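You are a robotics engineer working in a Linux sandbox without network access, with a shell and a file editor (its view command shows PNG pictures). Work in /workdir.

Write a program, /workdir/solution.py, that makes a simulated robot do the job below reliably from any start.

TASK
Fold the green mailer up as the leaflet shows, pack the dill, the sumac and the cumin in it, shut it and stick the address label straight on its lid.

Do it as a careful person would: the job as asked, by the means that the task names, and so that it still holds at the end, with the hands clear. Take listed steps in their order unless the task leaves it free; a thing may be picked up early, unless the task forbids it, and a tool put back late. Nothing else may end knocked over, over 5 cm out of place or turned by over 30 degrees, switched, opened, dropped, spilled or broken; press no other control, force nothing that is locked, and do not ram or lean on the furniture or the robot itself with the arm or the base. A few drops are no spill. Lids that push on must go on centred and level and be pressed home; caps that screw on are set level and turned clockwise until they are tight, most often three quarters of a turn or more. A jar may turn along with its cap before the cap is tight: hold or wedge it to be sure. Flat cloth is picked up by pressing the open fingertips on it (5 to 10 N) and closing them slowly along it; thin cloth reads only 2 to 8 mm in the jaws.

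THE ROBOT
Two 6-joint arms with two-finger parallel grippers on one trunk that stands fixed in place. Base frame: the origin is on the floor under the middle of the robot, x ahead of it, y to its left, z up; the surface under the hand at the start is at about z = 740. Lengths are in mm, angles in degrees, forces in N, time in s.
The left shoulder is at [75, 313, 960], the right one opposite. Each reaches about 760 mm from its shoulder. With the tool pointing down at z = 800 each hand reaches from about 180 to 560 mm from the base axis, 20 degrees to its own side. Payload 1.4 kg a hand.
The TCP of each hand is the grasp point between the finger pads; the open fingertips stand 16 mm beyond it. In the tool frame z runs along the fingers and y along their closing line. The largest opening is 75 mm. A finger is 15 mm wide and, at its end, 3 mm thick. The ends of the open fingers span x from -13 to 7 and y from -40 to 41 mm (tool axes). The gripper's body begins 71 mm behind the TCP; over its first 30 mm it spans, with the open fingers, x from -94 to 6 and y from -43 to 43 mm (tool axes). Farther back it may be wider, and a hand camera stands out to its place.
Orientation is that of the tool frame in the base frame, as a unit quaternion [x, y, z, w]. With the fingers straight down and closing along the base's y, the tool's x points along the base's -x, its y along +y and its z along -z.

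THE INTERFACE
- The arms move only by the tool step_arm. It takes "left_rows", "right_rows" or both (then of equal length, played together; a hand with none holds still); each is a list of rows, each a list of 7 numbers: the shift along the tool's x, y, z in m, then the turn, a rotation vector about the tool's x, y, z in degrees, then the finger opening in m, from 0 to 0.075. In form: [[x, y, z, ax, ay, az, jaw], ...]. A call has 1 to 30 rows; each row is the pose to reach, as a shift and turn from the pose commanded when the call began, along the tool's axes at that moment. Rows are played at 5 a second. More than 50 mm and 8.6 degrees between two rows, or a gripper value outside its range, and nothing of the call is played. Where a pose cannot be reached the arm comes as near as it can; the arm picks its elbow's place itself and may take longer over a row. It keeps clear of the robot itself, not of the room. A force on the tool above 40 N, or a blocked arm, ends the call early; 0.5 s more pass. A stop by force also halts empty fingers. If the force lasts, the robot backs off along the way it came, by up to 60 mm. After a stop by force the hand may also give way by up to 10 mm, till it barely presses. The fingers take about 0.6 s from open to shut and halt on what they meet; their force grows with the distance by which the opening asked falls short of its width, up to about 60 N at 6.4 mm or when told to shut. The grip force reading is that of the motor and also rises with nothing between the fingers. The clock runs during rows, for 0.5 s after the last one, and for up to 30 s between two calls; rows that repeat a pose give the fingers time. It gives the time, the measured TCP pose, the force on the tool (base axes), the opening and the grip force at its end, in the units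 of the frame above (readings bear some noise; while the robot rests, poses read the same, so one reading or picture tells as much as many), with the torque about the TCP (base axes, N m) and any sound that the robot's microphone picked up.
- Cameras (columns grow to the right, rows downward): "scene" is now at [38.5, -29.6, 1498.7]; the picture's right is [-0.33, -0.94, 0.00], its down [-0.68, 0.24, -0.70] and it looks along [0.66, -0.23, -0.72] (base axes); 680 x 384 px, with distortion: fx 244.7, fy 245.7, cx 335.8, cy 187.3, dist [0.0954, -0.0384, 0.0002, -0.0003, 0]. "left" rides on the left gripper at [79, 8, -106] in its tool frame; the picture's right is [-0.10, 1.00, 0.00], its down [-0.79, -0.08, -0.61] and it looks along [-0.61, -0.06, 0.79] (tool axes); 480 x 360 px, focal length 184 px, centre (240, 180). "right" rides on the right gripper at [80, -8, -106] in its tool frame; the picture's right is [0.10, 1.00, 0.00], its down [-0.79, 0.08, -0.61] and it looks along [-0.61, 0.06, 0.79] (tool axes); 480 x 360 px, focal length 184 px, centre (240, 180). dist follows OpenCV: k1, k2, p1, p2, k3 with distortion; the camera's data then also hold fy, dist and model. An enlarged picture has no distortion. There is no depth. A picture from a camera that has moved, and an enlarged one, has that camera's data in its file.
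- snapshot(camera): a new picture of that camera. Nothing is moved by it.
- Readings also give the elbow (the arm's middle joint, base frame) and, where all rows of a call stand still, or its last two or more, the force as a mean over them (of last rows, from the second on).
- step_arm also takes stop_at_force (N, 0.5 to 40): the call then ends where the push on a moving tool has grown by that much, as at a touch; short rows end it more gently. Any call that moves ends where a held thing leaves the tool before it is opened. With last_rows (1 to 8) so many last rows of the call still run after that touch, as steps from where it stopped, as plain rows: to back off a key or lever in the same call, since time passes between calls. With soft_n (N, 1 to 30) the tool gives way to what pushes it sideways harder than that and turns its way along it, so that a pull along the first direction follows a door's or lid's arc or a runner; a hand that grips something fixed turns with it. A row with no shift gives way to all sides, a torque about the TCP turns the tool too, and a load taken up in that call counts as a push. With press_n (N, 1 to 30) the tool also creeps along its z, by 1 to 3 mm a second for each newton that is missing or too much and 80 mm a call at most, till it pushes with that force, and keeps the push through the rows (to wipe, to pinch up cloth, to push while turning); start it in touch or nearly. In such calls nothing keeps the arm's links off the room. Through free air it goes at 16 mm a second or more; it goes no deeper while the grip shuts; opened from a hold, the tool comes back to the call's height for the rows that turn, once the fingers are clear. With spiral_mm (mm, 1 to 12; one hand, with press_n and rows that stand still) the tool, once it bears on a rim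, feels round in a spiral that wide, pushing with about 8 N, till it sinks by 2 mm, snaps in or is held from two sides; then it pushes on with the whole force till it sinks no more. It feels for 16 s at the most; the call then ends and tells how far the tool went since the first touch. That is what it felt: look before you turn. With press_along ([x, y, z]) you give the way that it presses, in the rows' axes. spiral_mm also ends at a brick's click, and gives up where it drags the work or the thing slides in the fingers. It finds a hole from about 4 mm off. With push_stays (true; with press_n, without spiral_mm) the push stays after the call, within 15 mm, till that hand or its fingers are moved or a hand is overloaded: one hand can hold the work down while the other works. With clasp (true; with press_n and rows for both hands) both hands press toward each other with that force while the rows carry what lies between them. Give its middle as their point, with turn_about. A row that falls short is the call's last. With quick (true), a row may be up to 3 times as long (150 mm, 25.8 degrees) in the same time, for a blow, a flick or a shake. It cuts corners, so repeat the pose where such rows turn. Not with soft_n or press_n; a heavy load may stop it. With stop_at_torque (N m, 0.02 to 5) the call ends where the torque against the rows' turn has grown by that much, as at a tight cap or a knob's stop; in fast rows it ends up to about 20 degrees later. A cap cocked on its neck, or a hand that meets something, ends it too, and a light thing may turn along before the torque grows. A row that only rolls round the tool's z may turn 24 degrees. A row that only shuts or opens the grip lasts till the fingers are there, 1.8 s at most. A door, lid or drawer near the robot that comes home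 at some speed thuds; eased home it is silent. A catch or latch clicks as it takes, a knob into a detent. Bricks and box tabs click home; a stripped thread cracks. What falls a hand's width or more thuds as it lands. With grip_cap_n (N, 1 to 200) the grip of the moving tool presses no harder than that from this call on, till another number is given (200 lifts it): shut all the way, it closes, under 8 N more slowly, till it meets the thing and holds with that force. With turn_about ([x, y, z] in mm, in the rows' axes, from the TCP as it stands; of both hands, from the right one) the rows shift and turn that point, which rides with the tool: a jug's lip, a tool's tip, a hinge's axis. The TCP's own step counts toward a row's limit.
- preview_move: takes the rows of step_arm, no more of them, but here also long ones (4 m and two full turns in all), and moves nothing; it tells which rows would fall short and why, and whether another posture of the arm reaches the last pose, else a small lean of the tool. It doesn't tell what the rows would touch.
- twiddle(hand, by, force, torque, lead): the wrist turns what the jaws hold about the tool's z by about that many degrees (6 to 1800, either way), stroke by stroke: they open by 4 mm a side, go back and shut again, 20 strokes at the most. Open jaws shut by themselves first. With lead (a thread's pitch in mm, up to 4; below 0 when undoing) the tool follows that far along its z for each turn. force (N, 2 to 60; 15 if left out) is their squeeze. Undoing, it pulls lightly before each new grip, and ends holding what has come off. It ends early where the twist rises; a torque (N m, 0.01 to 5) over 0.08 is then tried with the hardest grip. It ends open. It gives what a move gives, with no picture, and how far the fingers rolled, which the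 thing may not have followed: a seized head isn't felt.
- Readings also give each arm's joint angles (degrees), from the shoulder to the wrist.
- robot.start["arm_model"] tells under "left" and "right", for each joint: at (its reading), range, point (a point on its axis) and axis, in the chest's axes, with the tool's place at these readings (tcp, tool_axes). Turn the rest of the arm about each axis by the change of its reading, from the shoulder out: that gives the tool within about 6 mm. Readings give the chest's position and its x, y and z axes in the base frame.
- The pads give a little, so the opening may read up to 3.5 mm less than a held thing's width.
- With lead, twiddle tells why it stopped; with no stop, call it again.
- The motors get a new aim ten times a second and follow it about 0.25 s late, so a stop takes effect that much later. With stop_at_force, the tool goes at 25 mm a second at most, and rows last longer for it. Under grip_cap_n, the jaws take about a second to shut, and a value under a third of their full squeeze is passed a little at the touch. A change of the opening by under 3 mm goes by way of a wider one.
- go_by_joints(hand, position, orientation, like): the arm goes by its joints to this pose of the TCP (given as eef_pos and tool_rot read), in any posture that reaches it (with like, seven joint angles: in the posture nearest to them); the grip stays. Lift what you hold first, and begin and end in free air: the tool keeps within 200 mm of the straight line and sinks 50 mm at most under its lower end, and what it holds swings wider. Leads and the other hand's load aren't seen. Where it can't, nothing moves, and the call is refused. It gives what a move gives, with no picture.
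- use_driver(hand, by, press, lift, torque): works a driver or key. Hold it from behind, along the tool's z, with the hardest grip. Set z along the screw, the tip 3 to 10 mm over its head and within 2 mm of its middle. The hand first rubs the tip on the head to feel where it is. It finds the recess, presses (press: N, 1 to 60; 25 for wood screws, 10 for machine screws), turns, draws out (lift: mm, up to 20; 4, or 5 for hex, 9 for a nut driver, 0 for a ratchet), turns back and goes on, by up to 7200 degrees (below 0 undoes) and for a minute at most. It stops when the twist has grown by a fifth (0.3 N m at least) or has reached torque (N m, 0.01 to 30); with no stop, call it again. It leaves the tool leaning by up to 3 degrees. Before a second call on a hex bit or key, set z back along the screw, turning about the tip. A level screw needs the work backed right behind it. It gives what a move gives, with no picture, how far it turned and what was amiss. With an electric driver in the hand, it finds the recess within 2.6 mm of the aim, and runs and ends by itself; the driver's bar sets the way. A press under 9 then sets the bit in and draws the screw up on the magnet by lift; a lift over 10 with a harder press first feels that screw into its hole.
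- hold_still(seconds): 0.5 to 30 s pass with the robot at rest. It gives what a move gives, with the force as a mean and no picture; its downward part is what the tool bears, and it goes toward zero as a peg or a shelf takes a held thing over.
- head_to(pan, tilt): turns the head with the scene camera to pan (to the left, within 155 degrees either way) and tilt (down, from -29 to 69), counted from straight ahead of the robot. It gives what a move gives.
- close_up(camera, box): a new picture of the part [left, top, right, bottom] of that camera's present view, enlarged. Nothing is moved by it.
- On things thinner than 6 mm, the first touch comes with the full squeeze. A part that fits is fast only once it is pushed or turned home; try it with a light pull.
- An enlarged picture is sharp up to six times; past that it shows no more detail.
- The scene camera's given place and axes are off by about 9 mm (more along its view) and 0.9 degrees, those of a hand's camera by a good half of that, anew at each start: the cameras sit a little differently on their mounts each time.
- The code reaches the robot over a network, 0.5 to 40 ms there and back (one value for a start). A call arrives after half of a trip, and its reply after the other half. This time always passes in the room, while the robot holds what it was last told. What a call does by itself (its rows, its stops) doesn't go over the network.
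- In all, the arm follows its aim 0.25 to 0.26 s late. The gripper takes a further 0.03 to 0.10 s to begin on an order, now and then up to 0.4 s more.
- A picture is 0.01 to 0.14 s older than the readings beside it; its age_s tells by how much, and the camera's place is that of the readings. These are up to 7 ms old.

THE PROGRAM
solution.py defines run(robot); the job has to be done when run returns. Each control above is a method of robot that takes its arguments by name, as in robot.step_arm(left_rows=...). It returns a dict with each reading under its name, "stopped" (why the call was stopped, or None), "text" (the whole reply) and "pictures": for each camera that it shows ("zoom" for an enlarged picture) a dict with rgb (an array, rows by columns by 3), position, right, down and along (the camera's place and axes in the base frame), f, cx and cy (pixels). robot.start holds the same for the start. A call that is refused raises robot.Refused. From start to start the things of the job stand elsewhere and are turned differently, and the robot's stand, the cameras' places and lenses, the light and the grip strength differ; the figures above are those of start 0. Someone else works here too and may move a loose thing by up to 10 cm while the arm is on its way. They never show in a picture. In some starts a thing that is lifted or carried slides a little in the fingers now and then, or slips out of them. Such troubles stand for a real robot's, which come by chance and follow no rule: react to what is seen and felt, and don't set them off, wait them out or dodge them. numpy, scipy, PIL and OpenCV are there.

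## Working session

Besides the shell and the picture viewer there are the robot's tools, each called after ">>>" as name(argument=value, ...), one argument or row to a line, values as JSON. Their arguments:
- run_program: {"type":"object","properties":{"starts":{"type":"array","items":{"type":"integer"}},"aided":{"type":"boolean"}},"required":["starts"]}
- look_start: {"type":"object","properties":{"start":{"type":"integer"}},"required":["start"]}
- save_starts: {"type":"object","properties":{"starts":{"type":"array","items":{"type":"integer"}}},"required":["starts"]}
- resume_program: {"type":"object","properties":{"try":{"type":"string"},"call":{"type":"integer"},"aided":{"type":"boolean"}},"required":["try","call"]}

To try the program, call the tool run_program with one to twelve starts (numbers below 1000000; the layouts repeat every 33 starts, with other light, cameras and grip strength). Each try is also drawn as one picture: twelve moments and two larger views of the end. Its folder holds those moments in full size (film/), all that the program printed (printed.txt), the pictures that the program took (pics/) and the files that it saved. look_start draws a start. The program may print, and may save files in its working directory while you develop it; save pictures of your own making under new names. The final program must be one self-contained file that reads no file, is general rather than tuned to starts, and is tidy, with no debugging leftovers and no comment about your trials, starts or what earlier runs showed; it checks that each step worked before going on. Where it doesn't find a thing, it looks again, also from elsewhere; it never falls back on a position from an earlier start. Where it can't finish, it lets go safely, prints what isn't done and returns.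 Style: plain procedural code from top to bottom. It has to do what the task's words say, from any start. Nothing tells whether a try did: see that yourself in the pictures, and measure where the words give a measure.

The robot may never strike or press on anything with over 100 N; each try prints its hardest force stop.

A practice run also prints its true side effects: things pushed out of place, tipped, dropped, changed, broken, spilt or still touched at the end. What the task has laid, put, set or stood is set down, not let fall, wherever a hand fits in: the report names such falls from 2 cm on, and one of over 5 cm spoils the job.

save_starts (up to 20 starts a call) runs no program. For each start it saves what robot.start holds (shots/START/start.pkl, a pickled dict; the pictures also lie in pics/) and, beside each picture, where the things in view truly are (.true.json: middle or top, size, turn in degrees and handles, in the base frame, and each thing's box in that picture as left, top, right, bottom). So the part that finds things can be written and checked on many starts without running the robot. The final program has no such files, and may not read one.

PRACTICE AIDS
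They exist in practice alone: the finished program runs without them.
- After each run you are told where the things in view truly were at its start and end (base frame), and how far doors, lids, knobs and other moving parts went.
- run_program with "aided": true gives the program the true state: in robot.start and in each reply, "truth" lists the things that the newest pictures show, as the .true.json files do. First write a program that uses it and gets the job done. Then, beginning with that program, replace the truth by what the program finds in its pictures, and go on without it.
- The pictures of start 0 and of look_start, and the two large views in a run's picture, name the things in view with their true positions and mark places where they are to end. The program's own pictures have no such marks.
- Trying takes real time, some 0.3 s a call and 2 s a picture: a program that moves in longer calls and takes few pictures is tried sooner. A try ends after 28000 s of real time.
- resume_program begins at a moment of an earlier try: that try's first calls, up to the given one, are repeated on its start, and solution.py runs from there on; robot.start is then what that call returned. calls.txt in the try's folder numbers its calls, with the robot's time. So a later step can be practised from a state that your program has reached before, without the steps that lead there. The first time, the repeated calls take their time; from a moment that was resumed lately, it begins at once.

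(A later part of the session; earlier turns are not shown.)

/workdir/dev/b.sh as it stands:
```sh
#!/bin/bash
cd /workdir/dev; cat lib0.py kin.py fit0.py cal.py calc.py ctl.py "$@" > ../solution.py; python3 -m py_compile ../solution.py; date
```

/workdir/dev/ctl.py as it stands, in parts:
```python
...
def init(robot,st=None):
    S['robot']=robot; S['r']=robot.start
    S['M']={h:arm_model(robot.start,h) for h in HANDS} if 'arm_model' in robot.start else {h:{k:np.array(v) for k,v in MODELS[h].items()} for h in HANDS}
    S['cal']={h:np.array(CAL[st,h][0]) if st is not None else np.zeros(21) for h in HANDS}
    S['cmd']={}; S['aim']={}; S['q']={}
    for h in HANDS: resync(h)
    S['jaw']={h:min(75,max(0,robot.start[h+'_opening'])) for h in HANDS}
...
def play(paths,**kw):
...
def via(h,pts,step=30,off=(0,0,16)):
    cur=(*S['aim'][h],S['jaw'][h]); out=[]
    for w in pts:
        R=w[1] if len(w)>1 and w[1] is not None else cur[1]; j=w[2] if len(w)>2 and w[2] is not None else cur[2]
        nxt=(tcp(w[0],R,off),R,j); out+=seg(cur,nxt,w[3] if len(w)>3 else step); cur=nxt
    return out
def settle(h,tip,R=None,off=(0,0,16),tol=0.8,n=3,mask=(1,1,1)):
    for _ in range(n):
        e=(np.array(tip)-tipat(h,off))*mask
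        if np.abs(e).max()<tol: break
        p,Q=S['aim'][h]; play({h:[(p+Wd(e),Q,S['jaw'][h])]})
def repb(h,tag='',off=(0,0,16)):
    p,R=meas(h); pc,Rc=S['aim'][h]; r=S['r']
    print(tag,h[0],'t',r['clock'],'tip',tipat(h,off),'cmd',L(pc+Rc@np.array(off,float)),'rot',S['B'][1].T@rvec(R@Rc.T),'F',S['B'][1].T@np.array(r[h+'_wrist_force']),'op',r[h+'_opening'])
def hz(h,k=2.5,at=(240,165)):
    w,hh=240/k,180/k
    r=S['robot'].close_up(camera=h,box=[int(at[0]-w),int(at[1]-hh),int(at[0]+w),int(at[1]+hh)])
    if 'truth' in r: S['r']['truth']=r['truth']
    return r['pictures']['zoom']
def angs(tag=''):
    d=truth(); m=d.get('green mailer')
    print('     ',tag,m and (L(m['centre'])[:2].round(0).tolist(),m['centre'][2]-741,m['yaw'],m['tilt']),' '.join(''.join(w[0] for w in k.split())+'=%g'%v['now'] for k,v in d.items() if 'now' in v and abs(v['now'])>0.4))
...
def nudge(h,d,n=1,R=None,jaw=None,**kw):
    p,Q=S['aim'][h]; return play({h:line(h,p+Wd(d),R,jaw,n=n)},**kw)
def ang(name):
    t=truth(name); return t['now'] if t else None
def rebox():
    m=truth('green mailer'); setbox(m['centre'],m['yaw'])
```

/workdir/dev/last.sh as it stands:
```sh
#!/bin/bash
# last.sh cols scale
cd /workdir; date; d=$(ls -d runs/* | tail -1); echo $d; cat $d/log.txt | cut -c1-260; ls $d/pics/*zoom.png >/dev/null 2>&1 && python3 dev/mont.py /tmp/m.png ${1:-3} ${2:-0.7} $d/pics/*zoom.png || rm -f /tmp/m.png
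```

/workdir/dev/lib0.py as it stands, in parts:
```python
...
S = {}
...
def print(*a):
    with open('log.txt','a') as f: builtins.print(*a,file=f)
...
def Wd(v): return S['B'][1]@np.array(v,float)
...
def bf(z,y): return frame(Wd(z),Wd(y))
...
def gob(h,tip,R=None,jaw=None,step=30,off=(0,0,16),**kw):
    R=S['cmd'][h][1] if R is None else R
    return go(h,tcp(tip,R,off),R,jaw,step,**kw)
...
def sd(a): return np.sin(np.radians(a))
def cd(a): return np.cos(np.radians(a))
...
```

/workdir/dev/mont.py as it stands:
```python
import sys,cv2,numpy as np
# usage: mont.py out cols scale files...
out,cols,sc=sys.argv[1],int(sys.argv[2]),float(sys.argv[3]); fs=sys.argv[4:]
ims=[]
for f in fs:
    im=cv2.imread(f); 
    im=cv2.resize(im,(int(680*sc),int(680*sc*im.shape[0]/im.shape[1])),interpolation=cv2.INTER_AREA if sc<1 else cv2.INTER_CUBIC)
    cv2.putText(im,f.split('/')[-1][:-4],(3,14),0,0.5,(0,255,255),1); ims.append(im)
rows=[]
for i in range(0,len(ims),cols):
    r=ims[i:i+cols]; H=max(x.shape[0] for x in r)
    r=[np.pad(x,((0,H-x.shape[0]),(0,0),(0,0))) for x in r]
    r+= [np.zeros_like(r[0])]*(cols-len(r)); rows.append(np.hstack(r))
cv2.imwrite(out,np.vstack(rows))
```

```bash
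/workdir/dev/last.sh 2 0.7
```

```text
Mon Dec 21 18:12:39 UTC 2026
runs/012_start27
 l t 7.7 tip [-54.5  -4.2   2.3] cmd [-55.   0.  -3.] rot [-2.2 -0.7  1.6] F [-3.9  1.4 17. ] op 50.0
closed10 9.376471042633057
 r t 9.6 tip [  50.4 -105.7    7.3] cmd [  49.7 -103.2    5.9] rot [-0.4 -0.  -0.5] F [ 4.6 -1.3  1.5] op 0.1
 r t 10.9 tip [  48.9 -105.     0.7] cmd [  49.7 -103.2   -1.6] rot [-0.3  0.3 -0.4] F [ 0.3 -0.6  2.4] op 0.1
 r t 12.9 tip [ 50.2 -98.3  -0. ] cmd [ 49.7 -89.2  -1.6] rot [-1.8  0.3 -0.8] F [ 2. -5.  5.] op 0.1
       ([0.0, 0.0], 0.0, -95.0, 0) 
 r t 14.1 tip [ 50.  -97.    1.7] cmd [ 49.7 -89.2   4.4] rot [-1.7  0.2 -0.6] F [ 1.4 -2.4 -1.4] op 0.1
       ([-0.0, 1.0], 0.0, -95.0, 0) 
 r t 15.3 tip [ 50.5 -91.5   7.2] cmd [ 49.7 -88.2  10.4] rot [-0.8 -0.1 -0.5] F [-0.1  0.1 -2.1] op 0.1
       ([-0.0, 1.0], 0.0, -95.0, 0) fw=0.8
 r t 16.4 tip [ 49.3 -86.   13.6] cmd [ 49.7 -84.2  16.4] rot [-0.5  0.2 -0.4] F [-0.   0.1 -3.3] op 0.1
       ([-0.0, 1.0], 0.0, -95.0, 0) fw=0.8
open25 28.97531795501709
 r t 18.8 tip [  50.5 -105.9    7. ] cmd [  49.3 -104.4    5.6] rot [-0.6 -0.   0.1] F [ 4.  -1.3  1.8] op 60.4
 r t 20.1 tip [  49.8 -105.3    1.3] cmd [  49.3 -104.4   -1.9] rot [-0.5  0.   0.1] F [ 2.5 -2.3  7.2] op 60.4
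 r t 22.1 tip [  51.2 -103.3    0.9] cmd [ 49.3 -90.4  -1.9] rot [-2.5 -0.5  0.5] F [  2.5 -11.9  10.7] op 60.1
       ([1.0, 1.0], 0.0, -95.0, 0) fw=0.8
 r t 23.3 tip [  51.8 -101.5    2.5] cmd [ 49.3 -90.4   4.1] rot [-2.8 -0.7  1.2] F [ 2.9 -8.2  1.3] op 60.1
       ([1.0, 1.0], 0.0, -95.0, 0) fw=0.8
 r t 24.4 tip [  53.5 -100.3    5. ] cmd [ 49.3 -89.4  10.1] rot [-2.9 -1.2  1.6] F [-0.9 -4.4 -4.1] op 60.1
       ([2.0, 3.0], 0.0, -95.0, 0) fw=0.8
 r t 25.6 tip [ 58.  -97.7   9.5] cmd [ 49.3 -85.4  16.1] rot [-3.3 -2.4  1.6] F [-1.7 -3.8 -8.3] op 60.1
       ([5.0, 8.0], 0.0, -95.0, 0) fw=0.8
50.628300189971924
```

View /tmp/m.png

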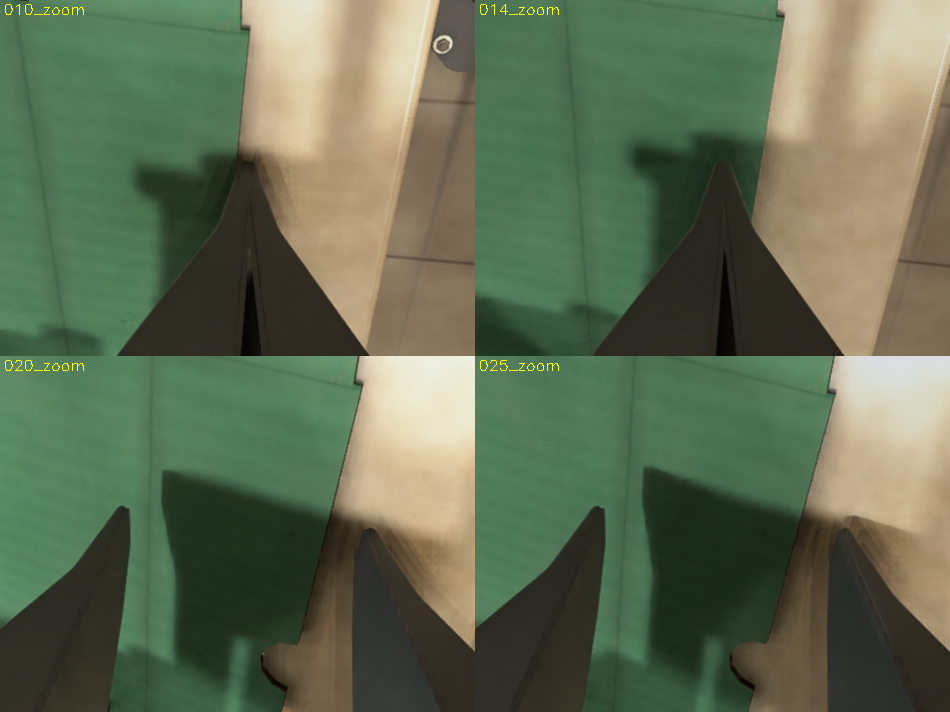

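```bash
cd /workdir/dev; cat >> ctl.py <<'EOF'
def rel(h,ds,jaw=None):
    p,Q=S['aim'][h]; j=S['jaw'][h] if jaw is None else jaw
    return [(p+Wd(d),Q,j) for d in ds]
EOF
cat > e5.py <<'EOF'
def run(robot):
    t0=time.time()
    init(robot,27); rebox()
    S['r']=robot.head_to(pan=0, tilt=62)
    RL=bf([sd(42),0,-cd(42)],[0,1,0]); oL=(5,0,16)
    RR=bf([0,sd(10),-cd(10)],[0,-1,0])
    play({'left':via('left',[([-70,0,130],RL,60),([-70,0,12],RL,60)],off=oL),'right':via('right',[([65,-108,130],RR,0),([65,-108,12],RR,0)])})
    gob('left',[-70,0,-5],step=4,off=oL); repb('left',off=oL)
    for name,R,jaw in(('open25',bf([0,sd(25),-cd(25)],[0,-1,0]),60),('closed10',RR,0),('open40',bf([0,sd(36),-cd(36)],[0,-1,0]),60),('open10',bf([0,sd(12),-cd(12)],[0,-1,0]),75)):
        print(name,time.time()-t0); rebox()
        o=(0,0,16) if jaw==0 else (0,jaw/2,16)
        play({'right':via('right',[([65,-106,25],R,jaw),([65,-106,8],R,jaw)],off=o,step=15)}); settle('right',[65,-105,8],off=o,n=1); repb('right',off=o)
        nudge('right',[0,0,-7.5],n=4); repb('right',off=o)
        nudge('right',[0,14,0],n=5); repb('right',off=o); angs()
        hz('right',3)
        play({'right':rel('right',[(0,1,5),(0,2,10),(0,4,15),(0,8,20)])}); repb('right',off=o); angs()
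        hz('right',3)
        if ang('front wall')>8: break
    print(time.time()-t0)
EOF
./b.sh e5.py
```

```text
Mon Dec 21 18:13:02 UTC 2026
```

>>> run_program(
  starts=[27],
  aided=true,
)

```text
start 27: the program ran to its end; ended at 35 s after 31 calls; force stops 0; side effects: parcel is still touched; picture: runs/013_start27/film.png
truly, at the start (base frame, mm): green mailer middle [412.0, 40.0, 741.0], turned -95.0 degrees; dill middle [583.0, 469.0, 759.0], turned 109.0 degrees; green mailer inside top [416.0, 40.0, 743.0], turned -95.0 degrees; sumac middle [503.0, 441.0, 759.0], turned 109.0 degrees; cumin middle [422.0, 414.0, 759.0], turned 109.0 degrees; address label middle [474.0, -328.0, 815.0], turned -94.0 degrees; label feeder middle [521.0, -331.0, 777.0], turned -94.0 degrees; green mailer right inner wall middle [397.0, -138.0, 741.0], turned to 0.0 degrees (shut 90.0, open 0.0); green mailer right wall top middle [399.0, -109.0, 741.0], turned to -0.0 degrees (shut 90.0, open 0.0); white parcel board middle [503.0, 441.0, 744.0], turned 109.0 degrees; green mailer right outer wall middle [402.0, -79.0, 741.0], turned to -0.0 degrees (shut 90.0, open 0.0); green mailer right front ear middle [332.0, -63.0, 741.0], turned to -0.0 degrees (shut 90.0, open 0.0); green mailer right back ear middle [474.0, -75.0, 741.0], turned to 0.0 degrees (shut 90.0, open 0.0)
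truly, at the end (base frame, mm): green mailer middle [420.0, 37.0, 741.0], turned -90.0 degrees; dill middle [583.0, 469.0, 759.0], turned 109.0 degrees; green mailer inside top [424.0, 37.0, 743.0], turned -90.0 degrees; sumac middle [503.0, 441.0, 759.0], turned 109.0 degrees; cumin middle [422.0, 414.0, 759.0], turned 109.0 degrees; green mailer left outer wall middle [421.0, 157.0, 742.0], turned to 0.1 degrees (shut 90.0, open 0.0); green mailer right front ear middle [348.0, -72.0, 742.0], turned to -0.0 degrees (shut 90.0, open 0.0); green mailer front wall middle [347.0, 37.0, 742.0], turned to 0.1 degrees (shut 90.0, open 0.0); green mailer left wall top middle [421.0, 187.0, 742.0], turned to -0.0 degrees (shut 90.0, open 0.0); green mailer left front ear middle [349.0, 147.0, 742.0], turned to 0.1 degrees (shut 90.0, open 0.0); green mailer left back ear middle [492.0, 146.0, 742.0], turned to 0.0 degrees (shut 90.0, open 0.0); green mailer right outer wall middle [419.0, -83.0, 742.0], turned to 0.2 degrees (shut 90.0, open 0.0); green mailer left inner wall middle [421.0, 216.0, 742.0], turned to -0.0 degrees (shut 90.0, open 0.0); green mailer back wall middle [493.0, 36.0, 742.0], turned to 0.0 degrees (shut 90.0, open 0.0); green mailer right wall top middle [419.0, -113.0, 742.0], turned to -0.0 degrees (shut 90.0, open 0.0); green mailer right inner wall middle [418.0, -142.0, 742.0], turned to -0.0 degrees (shut 90.0, open 0.0)
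truly, parts that move: green mailer right inner wall turns from 90 (shut) to 0 (open) degrees: 0 at the start, 0 to 0 on the way, -0 at the end; green mailer right wall top turns from 90 (shut) to 0 (open) degrees: -0 at the start, -0 to -0 on the way, -0 at the end; green mailer right outer wall turns from 90 (shut) to 0 (open) degrees: -0 at the start, -0 to 0.2 on the way, 0.2 at the end; green mailer right front ear turns from 90 (shut) to 0 (open) degrees: -0 at the start, -0 to -0 on the way, -0 at the end; green mailer right back ear turns from 90 (shut) to 0 (open) degrees: 0 at the start, 0 to 0 on the way, 0 at the end; green mailer left outer wall turns from 90 (shut) to 0 (open) degrees: -0 at the start, -0 to 0.1 on the way, 0.1 at the end; green mailer left wall top turns from 90 (shut) to 0 (open) degrees: -0 at the start, -0 to -0 on the way, -0 at the end; green mailer left front ear turns from 90 (shut) to 0 (open) degrees: -0 at the start, -0 to 0.1 on the way, 0.1 at the end
```

```bash
/workdir/dev/last.sh 2 0.6
```

```text
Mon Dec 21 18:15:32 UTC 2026
runs/013_start27
 l t 7.8 tip [-68.7  -3.5   2.5] cmd [-70.  -0.  -5.] rot [-2.2 -1.6  1.5] F [-6.6  1.3 19.6] op 60.0
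open25 11.609242677688599
 r t 10.2 tip [  64.8 -105.3    7.2] cmd [  64.2 -102.8    6.4] rot [-0.8  0.1 -0.3] F [ 3.5 -2.8  2.1] op 60.7
 r t 11.5 tip [  64.2 -105.1    1.5] cmd [  64.2 -102.8   -1.1] rot [-0.8  0.1 -0.2] F [ 1.4 -1.5  6.7] op 60.6
 r t 13.1 tip [  65.8 -103.2    1.1] cmd [ 64.2 -88.8  -1.1] rot [-3.1  0.1 -0.5] F [ 1.8 -8.4 12.9] op 60.6
       ([1.0, 0.0], 0.0, -95.0, 0) 
 r t 14.5 tip [ 63.  -82.7  16.2] cmd [ 64.2 -80.8  18.9] rot [-0.8  0.6 -0.4] F [-0.6 -0.2 -2.8] op 60.5
       ([2.0, 2.0], 0.0, -94.0, 0) 
closed10 28.688005208969116
 r t 17.2 tip [  65.9 -104.9    7.6] cmd [  63.7 -106.3    5.7] rot [ 0.1 -0.6  0.5] F [ 3.3 -1.4  0.7] op 0.0
 r t 18.5 tip [  64.6 -104.3    1.1] cmd [  63.7 -106.3   -1.8] rot [ 0.2 -0.4  0.4] F [0.4 0.4 3. ] op 0.0
 r t 20.1 tip [  66.8 -100.5    0.4] cmd [ 63.7 -92.3  -1.8] rot [-1.7 -0.4 -0.7] F [ 2.8 -5.4  5.4] op 0.0
       ([0.0, 0.0], 0.0, -94.0, 0) 
 r t 21.5 tip [ 62.5 -85.9  15.6] cmd [ 63.7 -84.3  18.2] rot [-0.6  0.3 -0.4] F [-0.2 -1.3 -2.6] op 0.0
       ([1.0, 2.0], 0.0, -93.0, 0) 
open40 46.2025408744812
 r t 24.1 tip [  65.8 -105.8    7.8] cmd [  64.1 -103.     6.8] rot [-0.7  0.   0.3] F [ 3.2 -1.4  1.5] op 59.9
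 r t 25.4 tip [  65.8 -105.3    2.3] cmd [  64.1 -103.    -0.7] rot [-0.6 -0.3  0.2] F [ 3.4 -5.5  9.3] op 59.8
 r t 27.0 tip [ 66.7 -98.1   2. ] cmd [ 64.1 -89.   -0.7] rot [-1.6 -0.7  0.2] F [ -0.2 -11.5  15.3] op 59.9
       ([0.0, 0.0], 0.0, -93.0, 0) 
 r t 28.4 tip [ 62.7 -82.7  15.8] cmd [ 64.1 -81.   19.3] rot [-0.6  0.7 -0.2] F [-1.3 -0.3 -3.3] op 59.9
       ([-0.0, 3.0], 0.0, -91.0, 0) 
open10 64.2734363079071
 r t 31.0 tip [  65.8 -105.5    7.5] cmd [  63.3 -105.7    5.6] rot [ 0.2 -0.2 -0.4] F [ 2.3 -2.   0.6] op 74.9
 r t 32.3 tip [  64.6 -105.2    0.4] cmd [  63.3 -105.7   -1.9] rot [ 0.3 -0.  -0.4] F [ 0.3 -0.8  2.4] op 74.9
 r t 33.9 tip [ 66.2 -99.3   0.6] cmd [ 63.3 -91.7  -1.9] rot [-1.6 -0.2 -0.5] F [ 3.  -4.   4.6] op 74.9
       ([0.0, 0.0], 0.0, -91.0, 0) 
 r t 35.3 tip [ 61.9 -85.5  15.2] cmd [ 63.3 -83.7  18.1] rot [-0.3  0.7 -0.3] F [-0.4  1.1 -2.9] op 75.0
       ([-0.0, 1.0], 0.0, -90.0, 0) 
80.78559970855713
```

View /tmp/m.png

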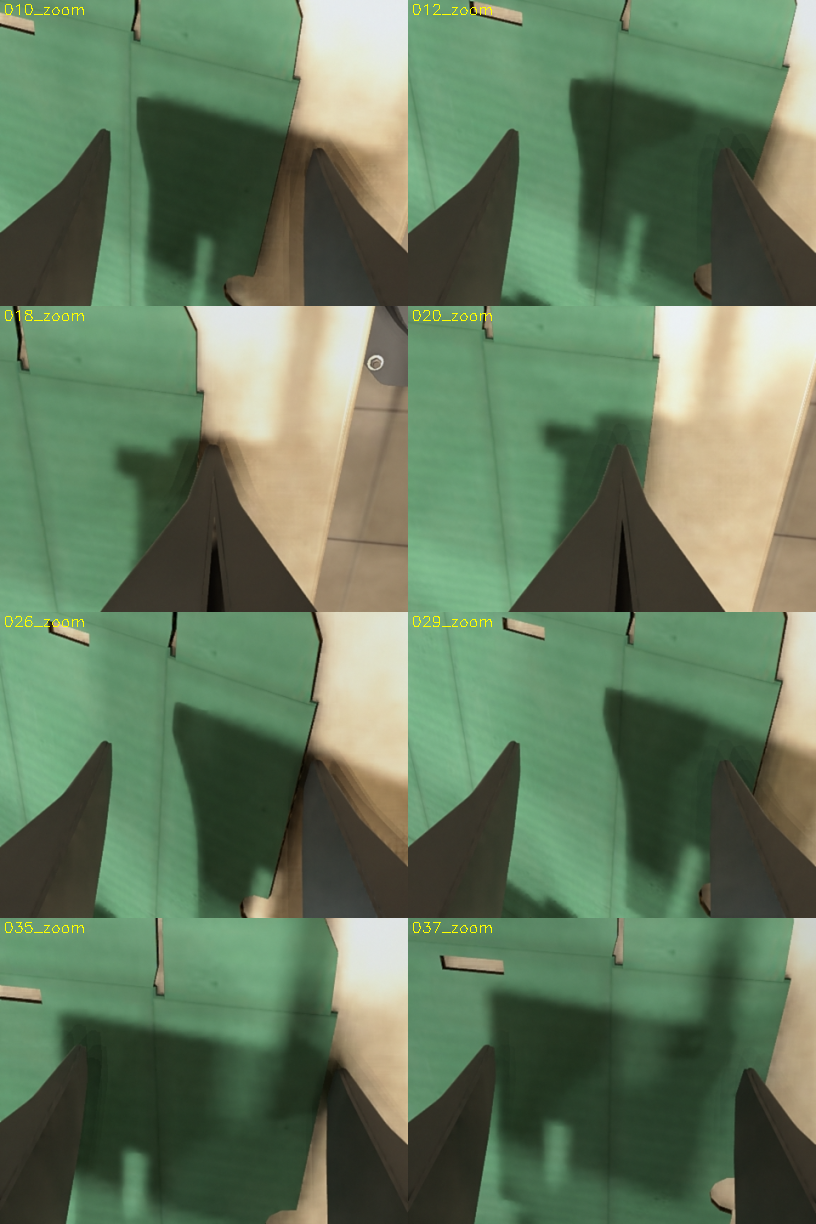

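```bash
cd /workdir/dev; cat > e6.py <<'EOF'
def run(robot):
    t0=time.time()
    init(robot,27); rebox()
    S['r']=robot.head_to(pan=0, tilt=62)
    RL=bf([sd(10),0,-cd(10)],[-1,0,0]); oL=(0,0,16)
    RR=bf([-sd(5),0,-cd(5)],[-1,0,0])
    play({'left':via('left',[([-20,25,130],RL,0),([-20,25,12],RL,0)],off=oL),'right':via('right',[([208,25,130],RR,0),([208,25,12],RR,0)])})
    gob('left',[-20,25,-8],step=4,off=oL); repb('left',off=oL)
    for name,R,jaw in(('closed5',RR,0),('open15',bf([-sd(15),0,-cd(15)],[-1,0,0]),75),('x0',bf([0,0,-1],[0,1,0]),0)):
        print(name,time.time()-t0); rebox()
        o=(0,0,16) if jaw==0 else (0,-jaw/2,16)
        X=207 if name!='x0' else 212
        play({'right':via('right',[([X,25,25],R,jaw),([X,25,6],R,jaw)],off=o,step=15)}); settle('right',[X,25,6],off=o,n=1); repb('right',off=o)
        nudge('right',[0,0,-6],n=4); repb('right',off=o)
        nudge('right',[-10,0,0],n=3); repb('right',off=o); angs()
        nudge('right',[-10,0,0],n=3); repb('right',off=o); angs()
        hz('right',4,at=(240,160) if jaw==0 else (180,165))
        for k in range(5):
            nudge('right',[0,0,3],n=1); repb('right',off=o); angs()
        hz('right',4,at=(240,160) if jaw==0 else (180,165))
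        if ang('right inner wall')+ang('right outer wall')>5: break
    print(time.time()-t0)
EOF
./b.sh e6.py
```

```text
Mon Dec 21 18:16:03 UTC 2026
```

>>> run_program(
  starts=[27],
  aided=true,
)

```text
start 27: the program ran to its end; ended at 41 s after 39 calls; force stops 1, the hardest at 40 N; side effects: parcel is still touched; parcel right inner is still touched; picture: runs/014_start27/film.png
truly, at the start (base frame, mm): green mailer middle [412.0, 40.0, 741.0], turned -95.0 degrees; dill middle [583.0, 469.0, 759.0], turned 109.0 degrees; green mailer inside top [416.0, 40.0, 743.0], turned -95.0 degrees; sumac middle [503.0, 441.0, 759.0], turned 109.0 degrees; cumin middle [422.0, 414.0, 759.0], turned 109.0 degrees; address label middle [474.0, -328.0, 815.0], turned -94.0 degrees; label feeder middle [521.0, -331.0, 777.0], turned -94.0 degrees; green mailer right inner wall middle [397.0, -138.0, 741.0], turned to 0.0 degrees (shut 90.0, open 0.0); green mailer right wall top middle [399.0, -109.0, 741.0], turned to -0.0 degrees (shut 90.0, open 0.0); white parcel board middle [503.0, 441.0, 744.0], turned 109.0 degrees; green mailer right outer wall middle [402.0, -79.0, 741.0], turned to -0.0 degrees (shut 90.0, open 0.0); green mailer right front ear middle [332.0, -63.0, 741.0], turned to -0.0 degrees (shut 90.0, open 0.0); green mailer right back ear middle [474.0, -75.0, 741.0], turned to 0.0 degrees (shut 90.0, open 0.0)
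truly, at the end (base frame, mm): green mailer middle [414.0, 112.0, 741.0], turned -95.0 degrees; dill middle [583.0, 469.0, 759.0], turned 109.0 degrees; green mailer inside top [418.0, 112.0, 743.0], turned -95.0 degrees; cumin middle [422.0, 414.0, 759.0], turned 109.0 degrees; address label middle [474.0, -328.0, 815.0], turned -94.0 degrees; green mailer right inner wall middle [399.0, -66.0, 748.0], turned to 2.1 degrees (shut 90.0, open 0.0); green mailer back wall middle [487.0, 106.0, 742.0], turned to 0.1 degrees (shut 90.0, open 0.0); green mailer right wall top middle [401.0, -37.0, 745.0], turned to 1.6 degrees (shut 90.0, open 0.0); green mailer right back ear middle [476.0, -3.0, 742.0], turned to 0.9 degrees (shut 90.0, open 0.0); green mailer right outer wall middle [404.0, -8.0, 743.0], turned to 3.2 degrees (shut 90.0, open 0.0); green mailer front wall middle [341.0, 118.0, 742.0], turned to 0.5 degrees (shut 90.0, open 0.0); green mailer lid middle [558.0, 100.0, 742.0], turned to -0.1 degrees (shut 90.0, open 0.0); green mailer right front ear middle [333.0, 8.0, 742.0], turned to 0.9 degrees (shut 90.0, open 0.0); green mailer right lid wing middle [549.0, 0.0, 742.0], turned to 0.3 degrees (shut 90.0, open 0.0); green mailer left back ear middle [494.0, 216.0, 742.0], turned to 0.6 degrees (shut 90.0, open 0.0); green mailer left outer wall middle [423.0, 232.0, 742.0], turned to 0.1 degrees (shut 90.0, open 0.0)
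truly, parts that move: green mailer right inner wall turns from 90 (shut) to 0 (open) degrees: 0 at the start, 0 to 9.8 on the way, 2.1 at the end; green mailer right wall top turns from 90 (shut) to 0 (open) degrees: -0 at the start, -0 to 7.4 on the way, 1.6 at the end; green mailer right outer wall turns from 90 (shut) to 0 (open) degrees: -0 at the start, -0 to 3.2 on the way, 3.2 at the end; green mailer right front ear turns from 90 (shut) to 0 (open) degrees: -0 at the start, -0 to 0.9 on the way, 0.9 at the end; green mailer right back ear turns from 90 (shut) to 0 (open) degrees: 0 at the start, 0 to 0.9 on the way, 0.9 at the end; green mailer back wall turns from 90 (shut) to 0 (open) degrees: -0 at the start, -0 to 0.3 on the way, 0.1 at the end; green mailer left outer wall turns from 90 (shut) to 0 (open) degrees: -0 at the start, -0 to 0.5 on the way, 0.1 at the end; green mailer left back ear turns from 90 (shut) to 0 (open) degrees: 0 at the start, 0 to 0.9 on the way, 0.6 at the end
```

```bash
/workdir/dev/last.sh 2 0.6
```

```text
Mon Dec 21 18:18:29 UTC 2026
runs/014_start27
 l t 8.2 tip [-20.1  21.9   0.3] cmd [-20.  25.  -8.] rot [-1.3 -0.5  1.2] F [-1.   2.9 15.1] op 0.0
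closed5 11.098670959472656
 r t 10.1 tip [207.7  24.4   5.2] cmd [205.2  25.6   3.9] rot [ 0.2 -0.3  0.3] F [ 1.1 -3.3  0.3] op 0.1
 r t 11.5 tip [207.7  25.   -0.4] cmd [205.2  25.6  -2.1] rot [ 0.2 -0.3  0.2] F [ 1.8 -2.3  2.7] op 0.1
 r t 12.7 tip [203.4  24.5  -0.6] cmd [195.2  25.6  -2.1] rot [ 0.4 -1.4  0.8] F [ 4.7 -3.7  2.6] op 0.1
       ([0.0, 0.0], 0.0, -95.0, 0) 
 r t 13.8 tip [202.4  24.7  -0.5] cmd [185.2  25.6  -2.1] rot [ 0.1 -3.6  1.2] F [ 7.8 -2.5  5.1] op 0.1
       ([0.0, 0.0], 0.0, -95.0, 0) 
 r t 14.6 tip [202.4  24.8  -0.2] cmd [185.2  25.6   0.9] rot [ 0.3 -3.7  1.2] F [ 7.7 -3.1  1.8] op 0.1
       ([0.0, 0.0], 0.0, -95.0, 0) 
 r t 15.3 tip [202.2  25.1   1. ] cmd [185.2  25.6   3.9] rot [ 0.2 -3.7  1.2] F [ 6.2 -0.3 -0.3] op 0.1
       ([0.0, 0.0], 0.0, -95.0, 0) 
 r t 16.1 tip [202.   24.9   2.2] cmd [185.2  25.6   6.9] rot [ 0.2 -3.7  1.2] F [ 4.5  2.3 -2.3] op 0.1
       ([0.0, 0.0], 0.0, -95.0, 0) riw=0.7 rwt=0.7
 r t 16.8 tip [201.9  25.    5.1] cmd [185.2  25.6   9.9] rot [ 0.1 -3.8  1.1] F [ 4.5  1.1 -3.1] op 0.1
       ([0.0, 0.0], 0.0, -95.0, 0) riw=1.9 rwt=2
 r t 17.6 tip [201.5  24.8   8.9] cmd [185.2  25.6  12.9] rot [ 0.1 -3.8  1.1] F [ 4.7  1.7 -2.7] op 0.1
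       ([0.0, 0.0], 0.0, -95.0, 0) riw=2.9 rwt=3 row=1.2
open15 32.63224816322327
TEXT stopped in row 1 (left hand): the force on the tool passed its limit at 40 N (the readings are from after the stop); the commanded pose is now the measured one
 r t 20.0 tip [221.   24.    3.5] cmd [221.   24.    3.5] rot [-0.  0. -0.] F [-1.8  4.8 -1.6] op 75.0
 r t 21.4 tip [221.9  24.9   1.4] cmd [221.   24.   -2.5] rot [ 0.3 -0.2  0.4] F [ 0.4 -0.6  1.8] op 75.0
 r t 22.6 tip [212.5  26.7   0.5] cmd [211.   24.   -2.5] rot [ 0.6 -0.1  1.4] F [ 2.3 -3.3  1.8] op 75.0
       ([-65.0, -4.0], 0.0, -94.0, 0) riw=1.9 rwt=0.9 rbe=0.9 fw=0.5 rfe=0.9 lbe=0.6
 r t 23.7 tip [202.5  26.8  -0.2] cmd [201.   24.   -2.5] rot [ 0.7 -0.1  1.4] F [ 2.3 -4.3  1.6] op 75.0
       ([-65.0, -4.0], 0.0, -94.0, 0) riw=1.9 rwt=0.9 rbe=0.9 fw=0.5 rfe=0.9 lbe=0.6
 r t 24.5 tip [202.7  25.7   0.9] cmd [201.   24.    0.5] rot [ 0.3 -0.3  1.3] F [ 1.6 -3.5 -0.8] op 75.0
       ([-65.0, -4.0], 0.0, -94.0, 0) riw=1.9 rwt=0.9 rbe=0.9 fw=0.5 rfe=0.9 lbe=0.6
 r t 25.2 tip [202.5  25.8   2.6] cmd [201.   24.    3.5] rot [ 0.2 -0.3  1.4] F [ 0.9 -0.9 -1.6] op 75.0
       ([-65.0, -4.0], 0.0, -94.0, 0) riw=1.9 rwt=0.9 rbe=0.9 fw=0.5 rfe=0.9 lbe=0.6
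 r t 26.0 tip [203.   25.2   5.1] cmd [201.   24.    6.5] rot [ 0.2 -0.4  1.3] F [-0.5  1.9 -2.5] op 75.0
       ([-65.0, -4.0], 0.0, -94.0, 0) riw=1.9 rwt=0.9 rbe=0.9 fw=0.5 rfe=0.9 lbe=0.6
 r t 26.7 tip [202.9  24.8   7.5] cmd [201.   24.    9.5] rot [ 0.1 -0.4  1.4] F [-0.2  0.4 -3.4] op 75.0
       ([-65.0, -4.0], 0.0, -94.0, 0) riw=1.9 rwt=0.9 rbe=0.9 fw=0.5 rfe=0.9 lbe=0.6
 r t 27.5 tip [202.9  24.8  10.8] cmd [201.   24.   12.5] rot [ 0.1 -0.4  1.3] F [ 0.6 -0.  -2. ] op 75.0
       ([-65.0, -4.0], 0.0, -94.0, 0) riw=1.9 rwt=0.9 rbe=0.9 fw=0.5 rfe=0.9 lbe=0.6
x0 53.255436420440674
 r t 32.1 tip [212.8  24.7   5.8] cmd [209.9  26.9   3.3] rot [ 0.  -0.5  1.5] F [ 3.  -3.7  1.9] op 0.1
 r t 33.4 tip [211.8  26.    0.3] cmd [209.9  26.9  -2.7] rot [ 0.  -0.5  1.4] F [ 0.8 -1.8  2.5] op 0.1
UNREACH right [199.9  26.9  13.3] [ 24.8  41.4 102.6  33.9  90.2 118. ] 2.7
 r t 34.9 tip [209.9  25.5  -0. ] cmd [199.9  26.9  -2.7] rot [ 0.  -2.2  1.7] F [ 6.3 -1.8 11.8] op 0.1
       ([0.0, 0.0], 0.0, -94.0, 0) riw=1.9 rwt=0.9 rbe=0.9 fw=0.5 rfe=0.9 lbe=0.6
UNREACH right [196.6  26.9  13.3] [ 25.2  41.7 102.1  34.1  90.2 118. ] 3.9
UNREACH right [193.2  26.9  13.3] [ 25.6  41.9 101.6  34.4  90.2 118. ] 5.0
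UNREACH right [189.9  26.9  13.3] [ 26.1  42.2 101.   34.6  90.2 118. ] 6.2
 r t 36.3 tip [207.6  25.2  -0.3] cmd [189.9  26.9  -2.7] rot [ 0.4 -4.2  2.8] F [ 7.9 -2.3 10.3] op 0.1
       ([0.0, 0.0], 0.0, -94.0, 0) riw=1.9 rwt=0.9 rbe=0.9 fw=0.5 rfe=0.9 lbe=0.6
UNREACH right [189.9  26.9  16.3] [ 26.1  41.8 100.9  35.1  90.2 118. ] 6.2
 r t 37.1 tip [207.1  25.4   0.4] cmd [189.9  26.9   0.3] rot [ 0.4 -4.   2.8] F [ 7.9 -0.9  6.2] op 0.1
       ([0.0, 0.0], 0.0, -94.0, 0) riw=1.9 rwt=0.9 rbe=0.9 fw=0.5 rfe=0.9 lbe=0.6
UNREACH right [189.9  26.9  19.3] [ 26.1  41.4 100.8  35.6  90.2 118. ] 6.2
 r t 38.0 tip [204.1  24.1   1.2] cmd [189.9  26.9   3.3] rot [ 0.3 -3.7  3.1] F [ 4.  -2.4  0.5] op 0.1
       ([-4.0, -1.0], 0.0, -94.0, 0) riw=1.9 rwt=0.9 rbe=0.9 fw=0.5 rfe=0.9 lbe=0.6
UNREACH right [189.9  26.9  22.3] [ 26.1  41.  100.7  36.1  90.2 118. ] 6.2
 r t 39.0 tip [200.9  23.5   2.9] cmd [189.9  26.9   6.3] rot [ 0.  -2.9  3.1] F [ 2.7  0.1 -1.9] op 0.1
       ([-7.0, -0.0], 0.0, -95.0, 0) riw=1.8 rwt=0.8 rbe=0.9 row=0.9 fw=0.5 rfe=0.9 lbe=0.6
UNREACH right [189.9  26.9  25.3] [ 26.1  40.6 100.6  36.7  90.2 118. ] 6.2
 r t 39.9 tip [201.   23.5   4.8] cmd [189.9  26.9   9.3] rot [ 0.  -2.9  3.1] F [ 2.1  0.  -2.7] op 0.1
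       ([-7.0, -0.0], 0.0, -95.0, 0) riw=1.8 rwt=0.8 rbe=0.9 row=1.8 fw=0.5 rfe=0.9 lbe=0.6
UNREACH right [189.9  26.9  28.3] [ 26.   40.2 100.4  37.2  90.2 118. ] 6.2
 r t 40.8 tip [200.8  23.6   8.5] cmd [189.9  26.9  12.3] rot [ 0.  -2.9  3.2] F [ 1.1  1.8 -2.2] op 0.1
       ([-7.0, -0.0], 0.0, -95.0, 0) riw=2.1 rwt=1.6 rbe=0.9 row=3.2 fw=0.5 rfe=0.9 lbe=0.6
81.90059280395508
```

View /tmp/m.png

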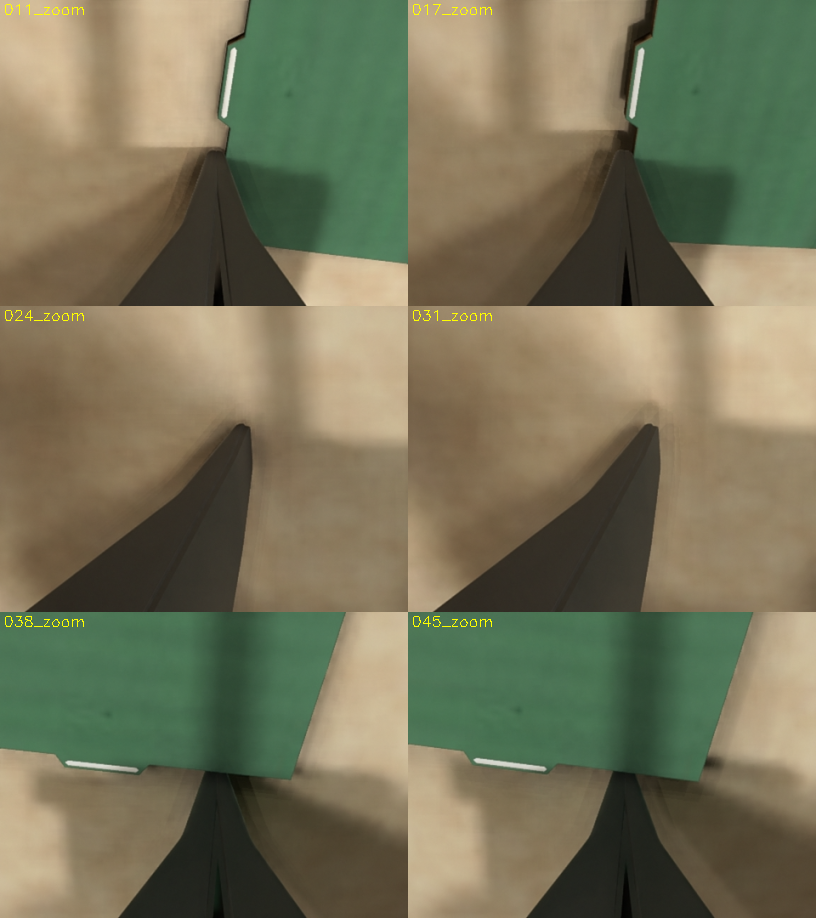

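```bash
cd /tmp; for gl in osmesa egl glfw; do MUJOCO_GL=$gl timeout 60 python3 -c "
import mujoco
m=mujoco.MjModel.from_xml_string('<mujoco><worldbody><geom size=\"1\"/></worldbody></mujoco>'); d=mujoco.MjData(m)
r=mujoco.Renderer(m,100,100); r.update_scene(d); print('$gl',r.render().shape)" 2>&1 | tail -1; done; python3 -c "
import importlib.metadata as m; print([d.name for d in m.distributions()])"; which gcc g++ cc
```

```text
AttributeError: 'NoneType' object has no attribute 'glGetError'
AttributeError: 'NoneType' object has no attribute 'eglQueryString'
mujoco.FatalError: an OpenGL platform library has not been loaded into this process, this most likely means that a valid OpenGL context has not been created before mjr_makeContext was called
['opencv-python-headless', 'PyOpenGL', 'scipy', 'pillow', 'fsspec', 'numpy', 'absl-py', 'glfw', 'mujoco', 'etils', 'typing_extensions', 'importlib_resources', 'zipp']which: no gcc in (/usr/local/sbin:/usr/local/bin:/usr/sbin:/usr/bin:/sbin:/bin)
which: no g++ in (/usr/local/sbin:/usr/local/bin:/usr/sbin:/usr/bin:/sbin:/bin)
which: no cc in (/usr/local/sbin:/usr/local/bin:/usr/sbin:/usr/bin:/sbin:/bin)
```

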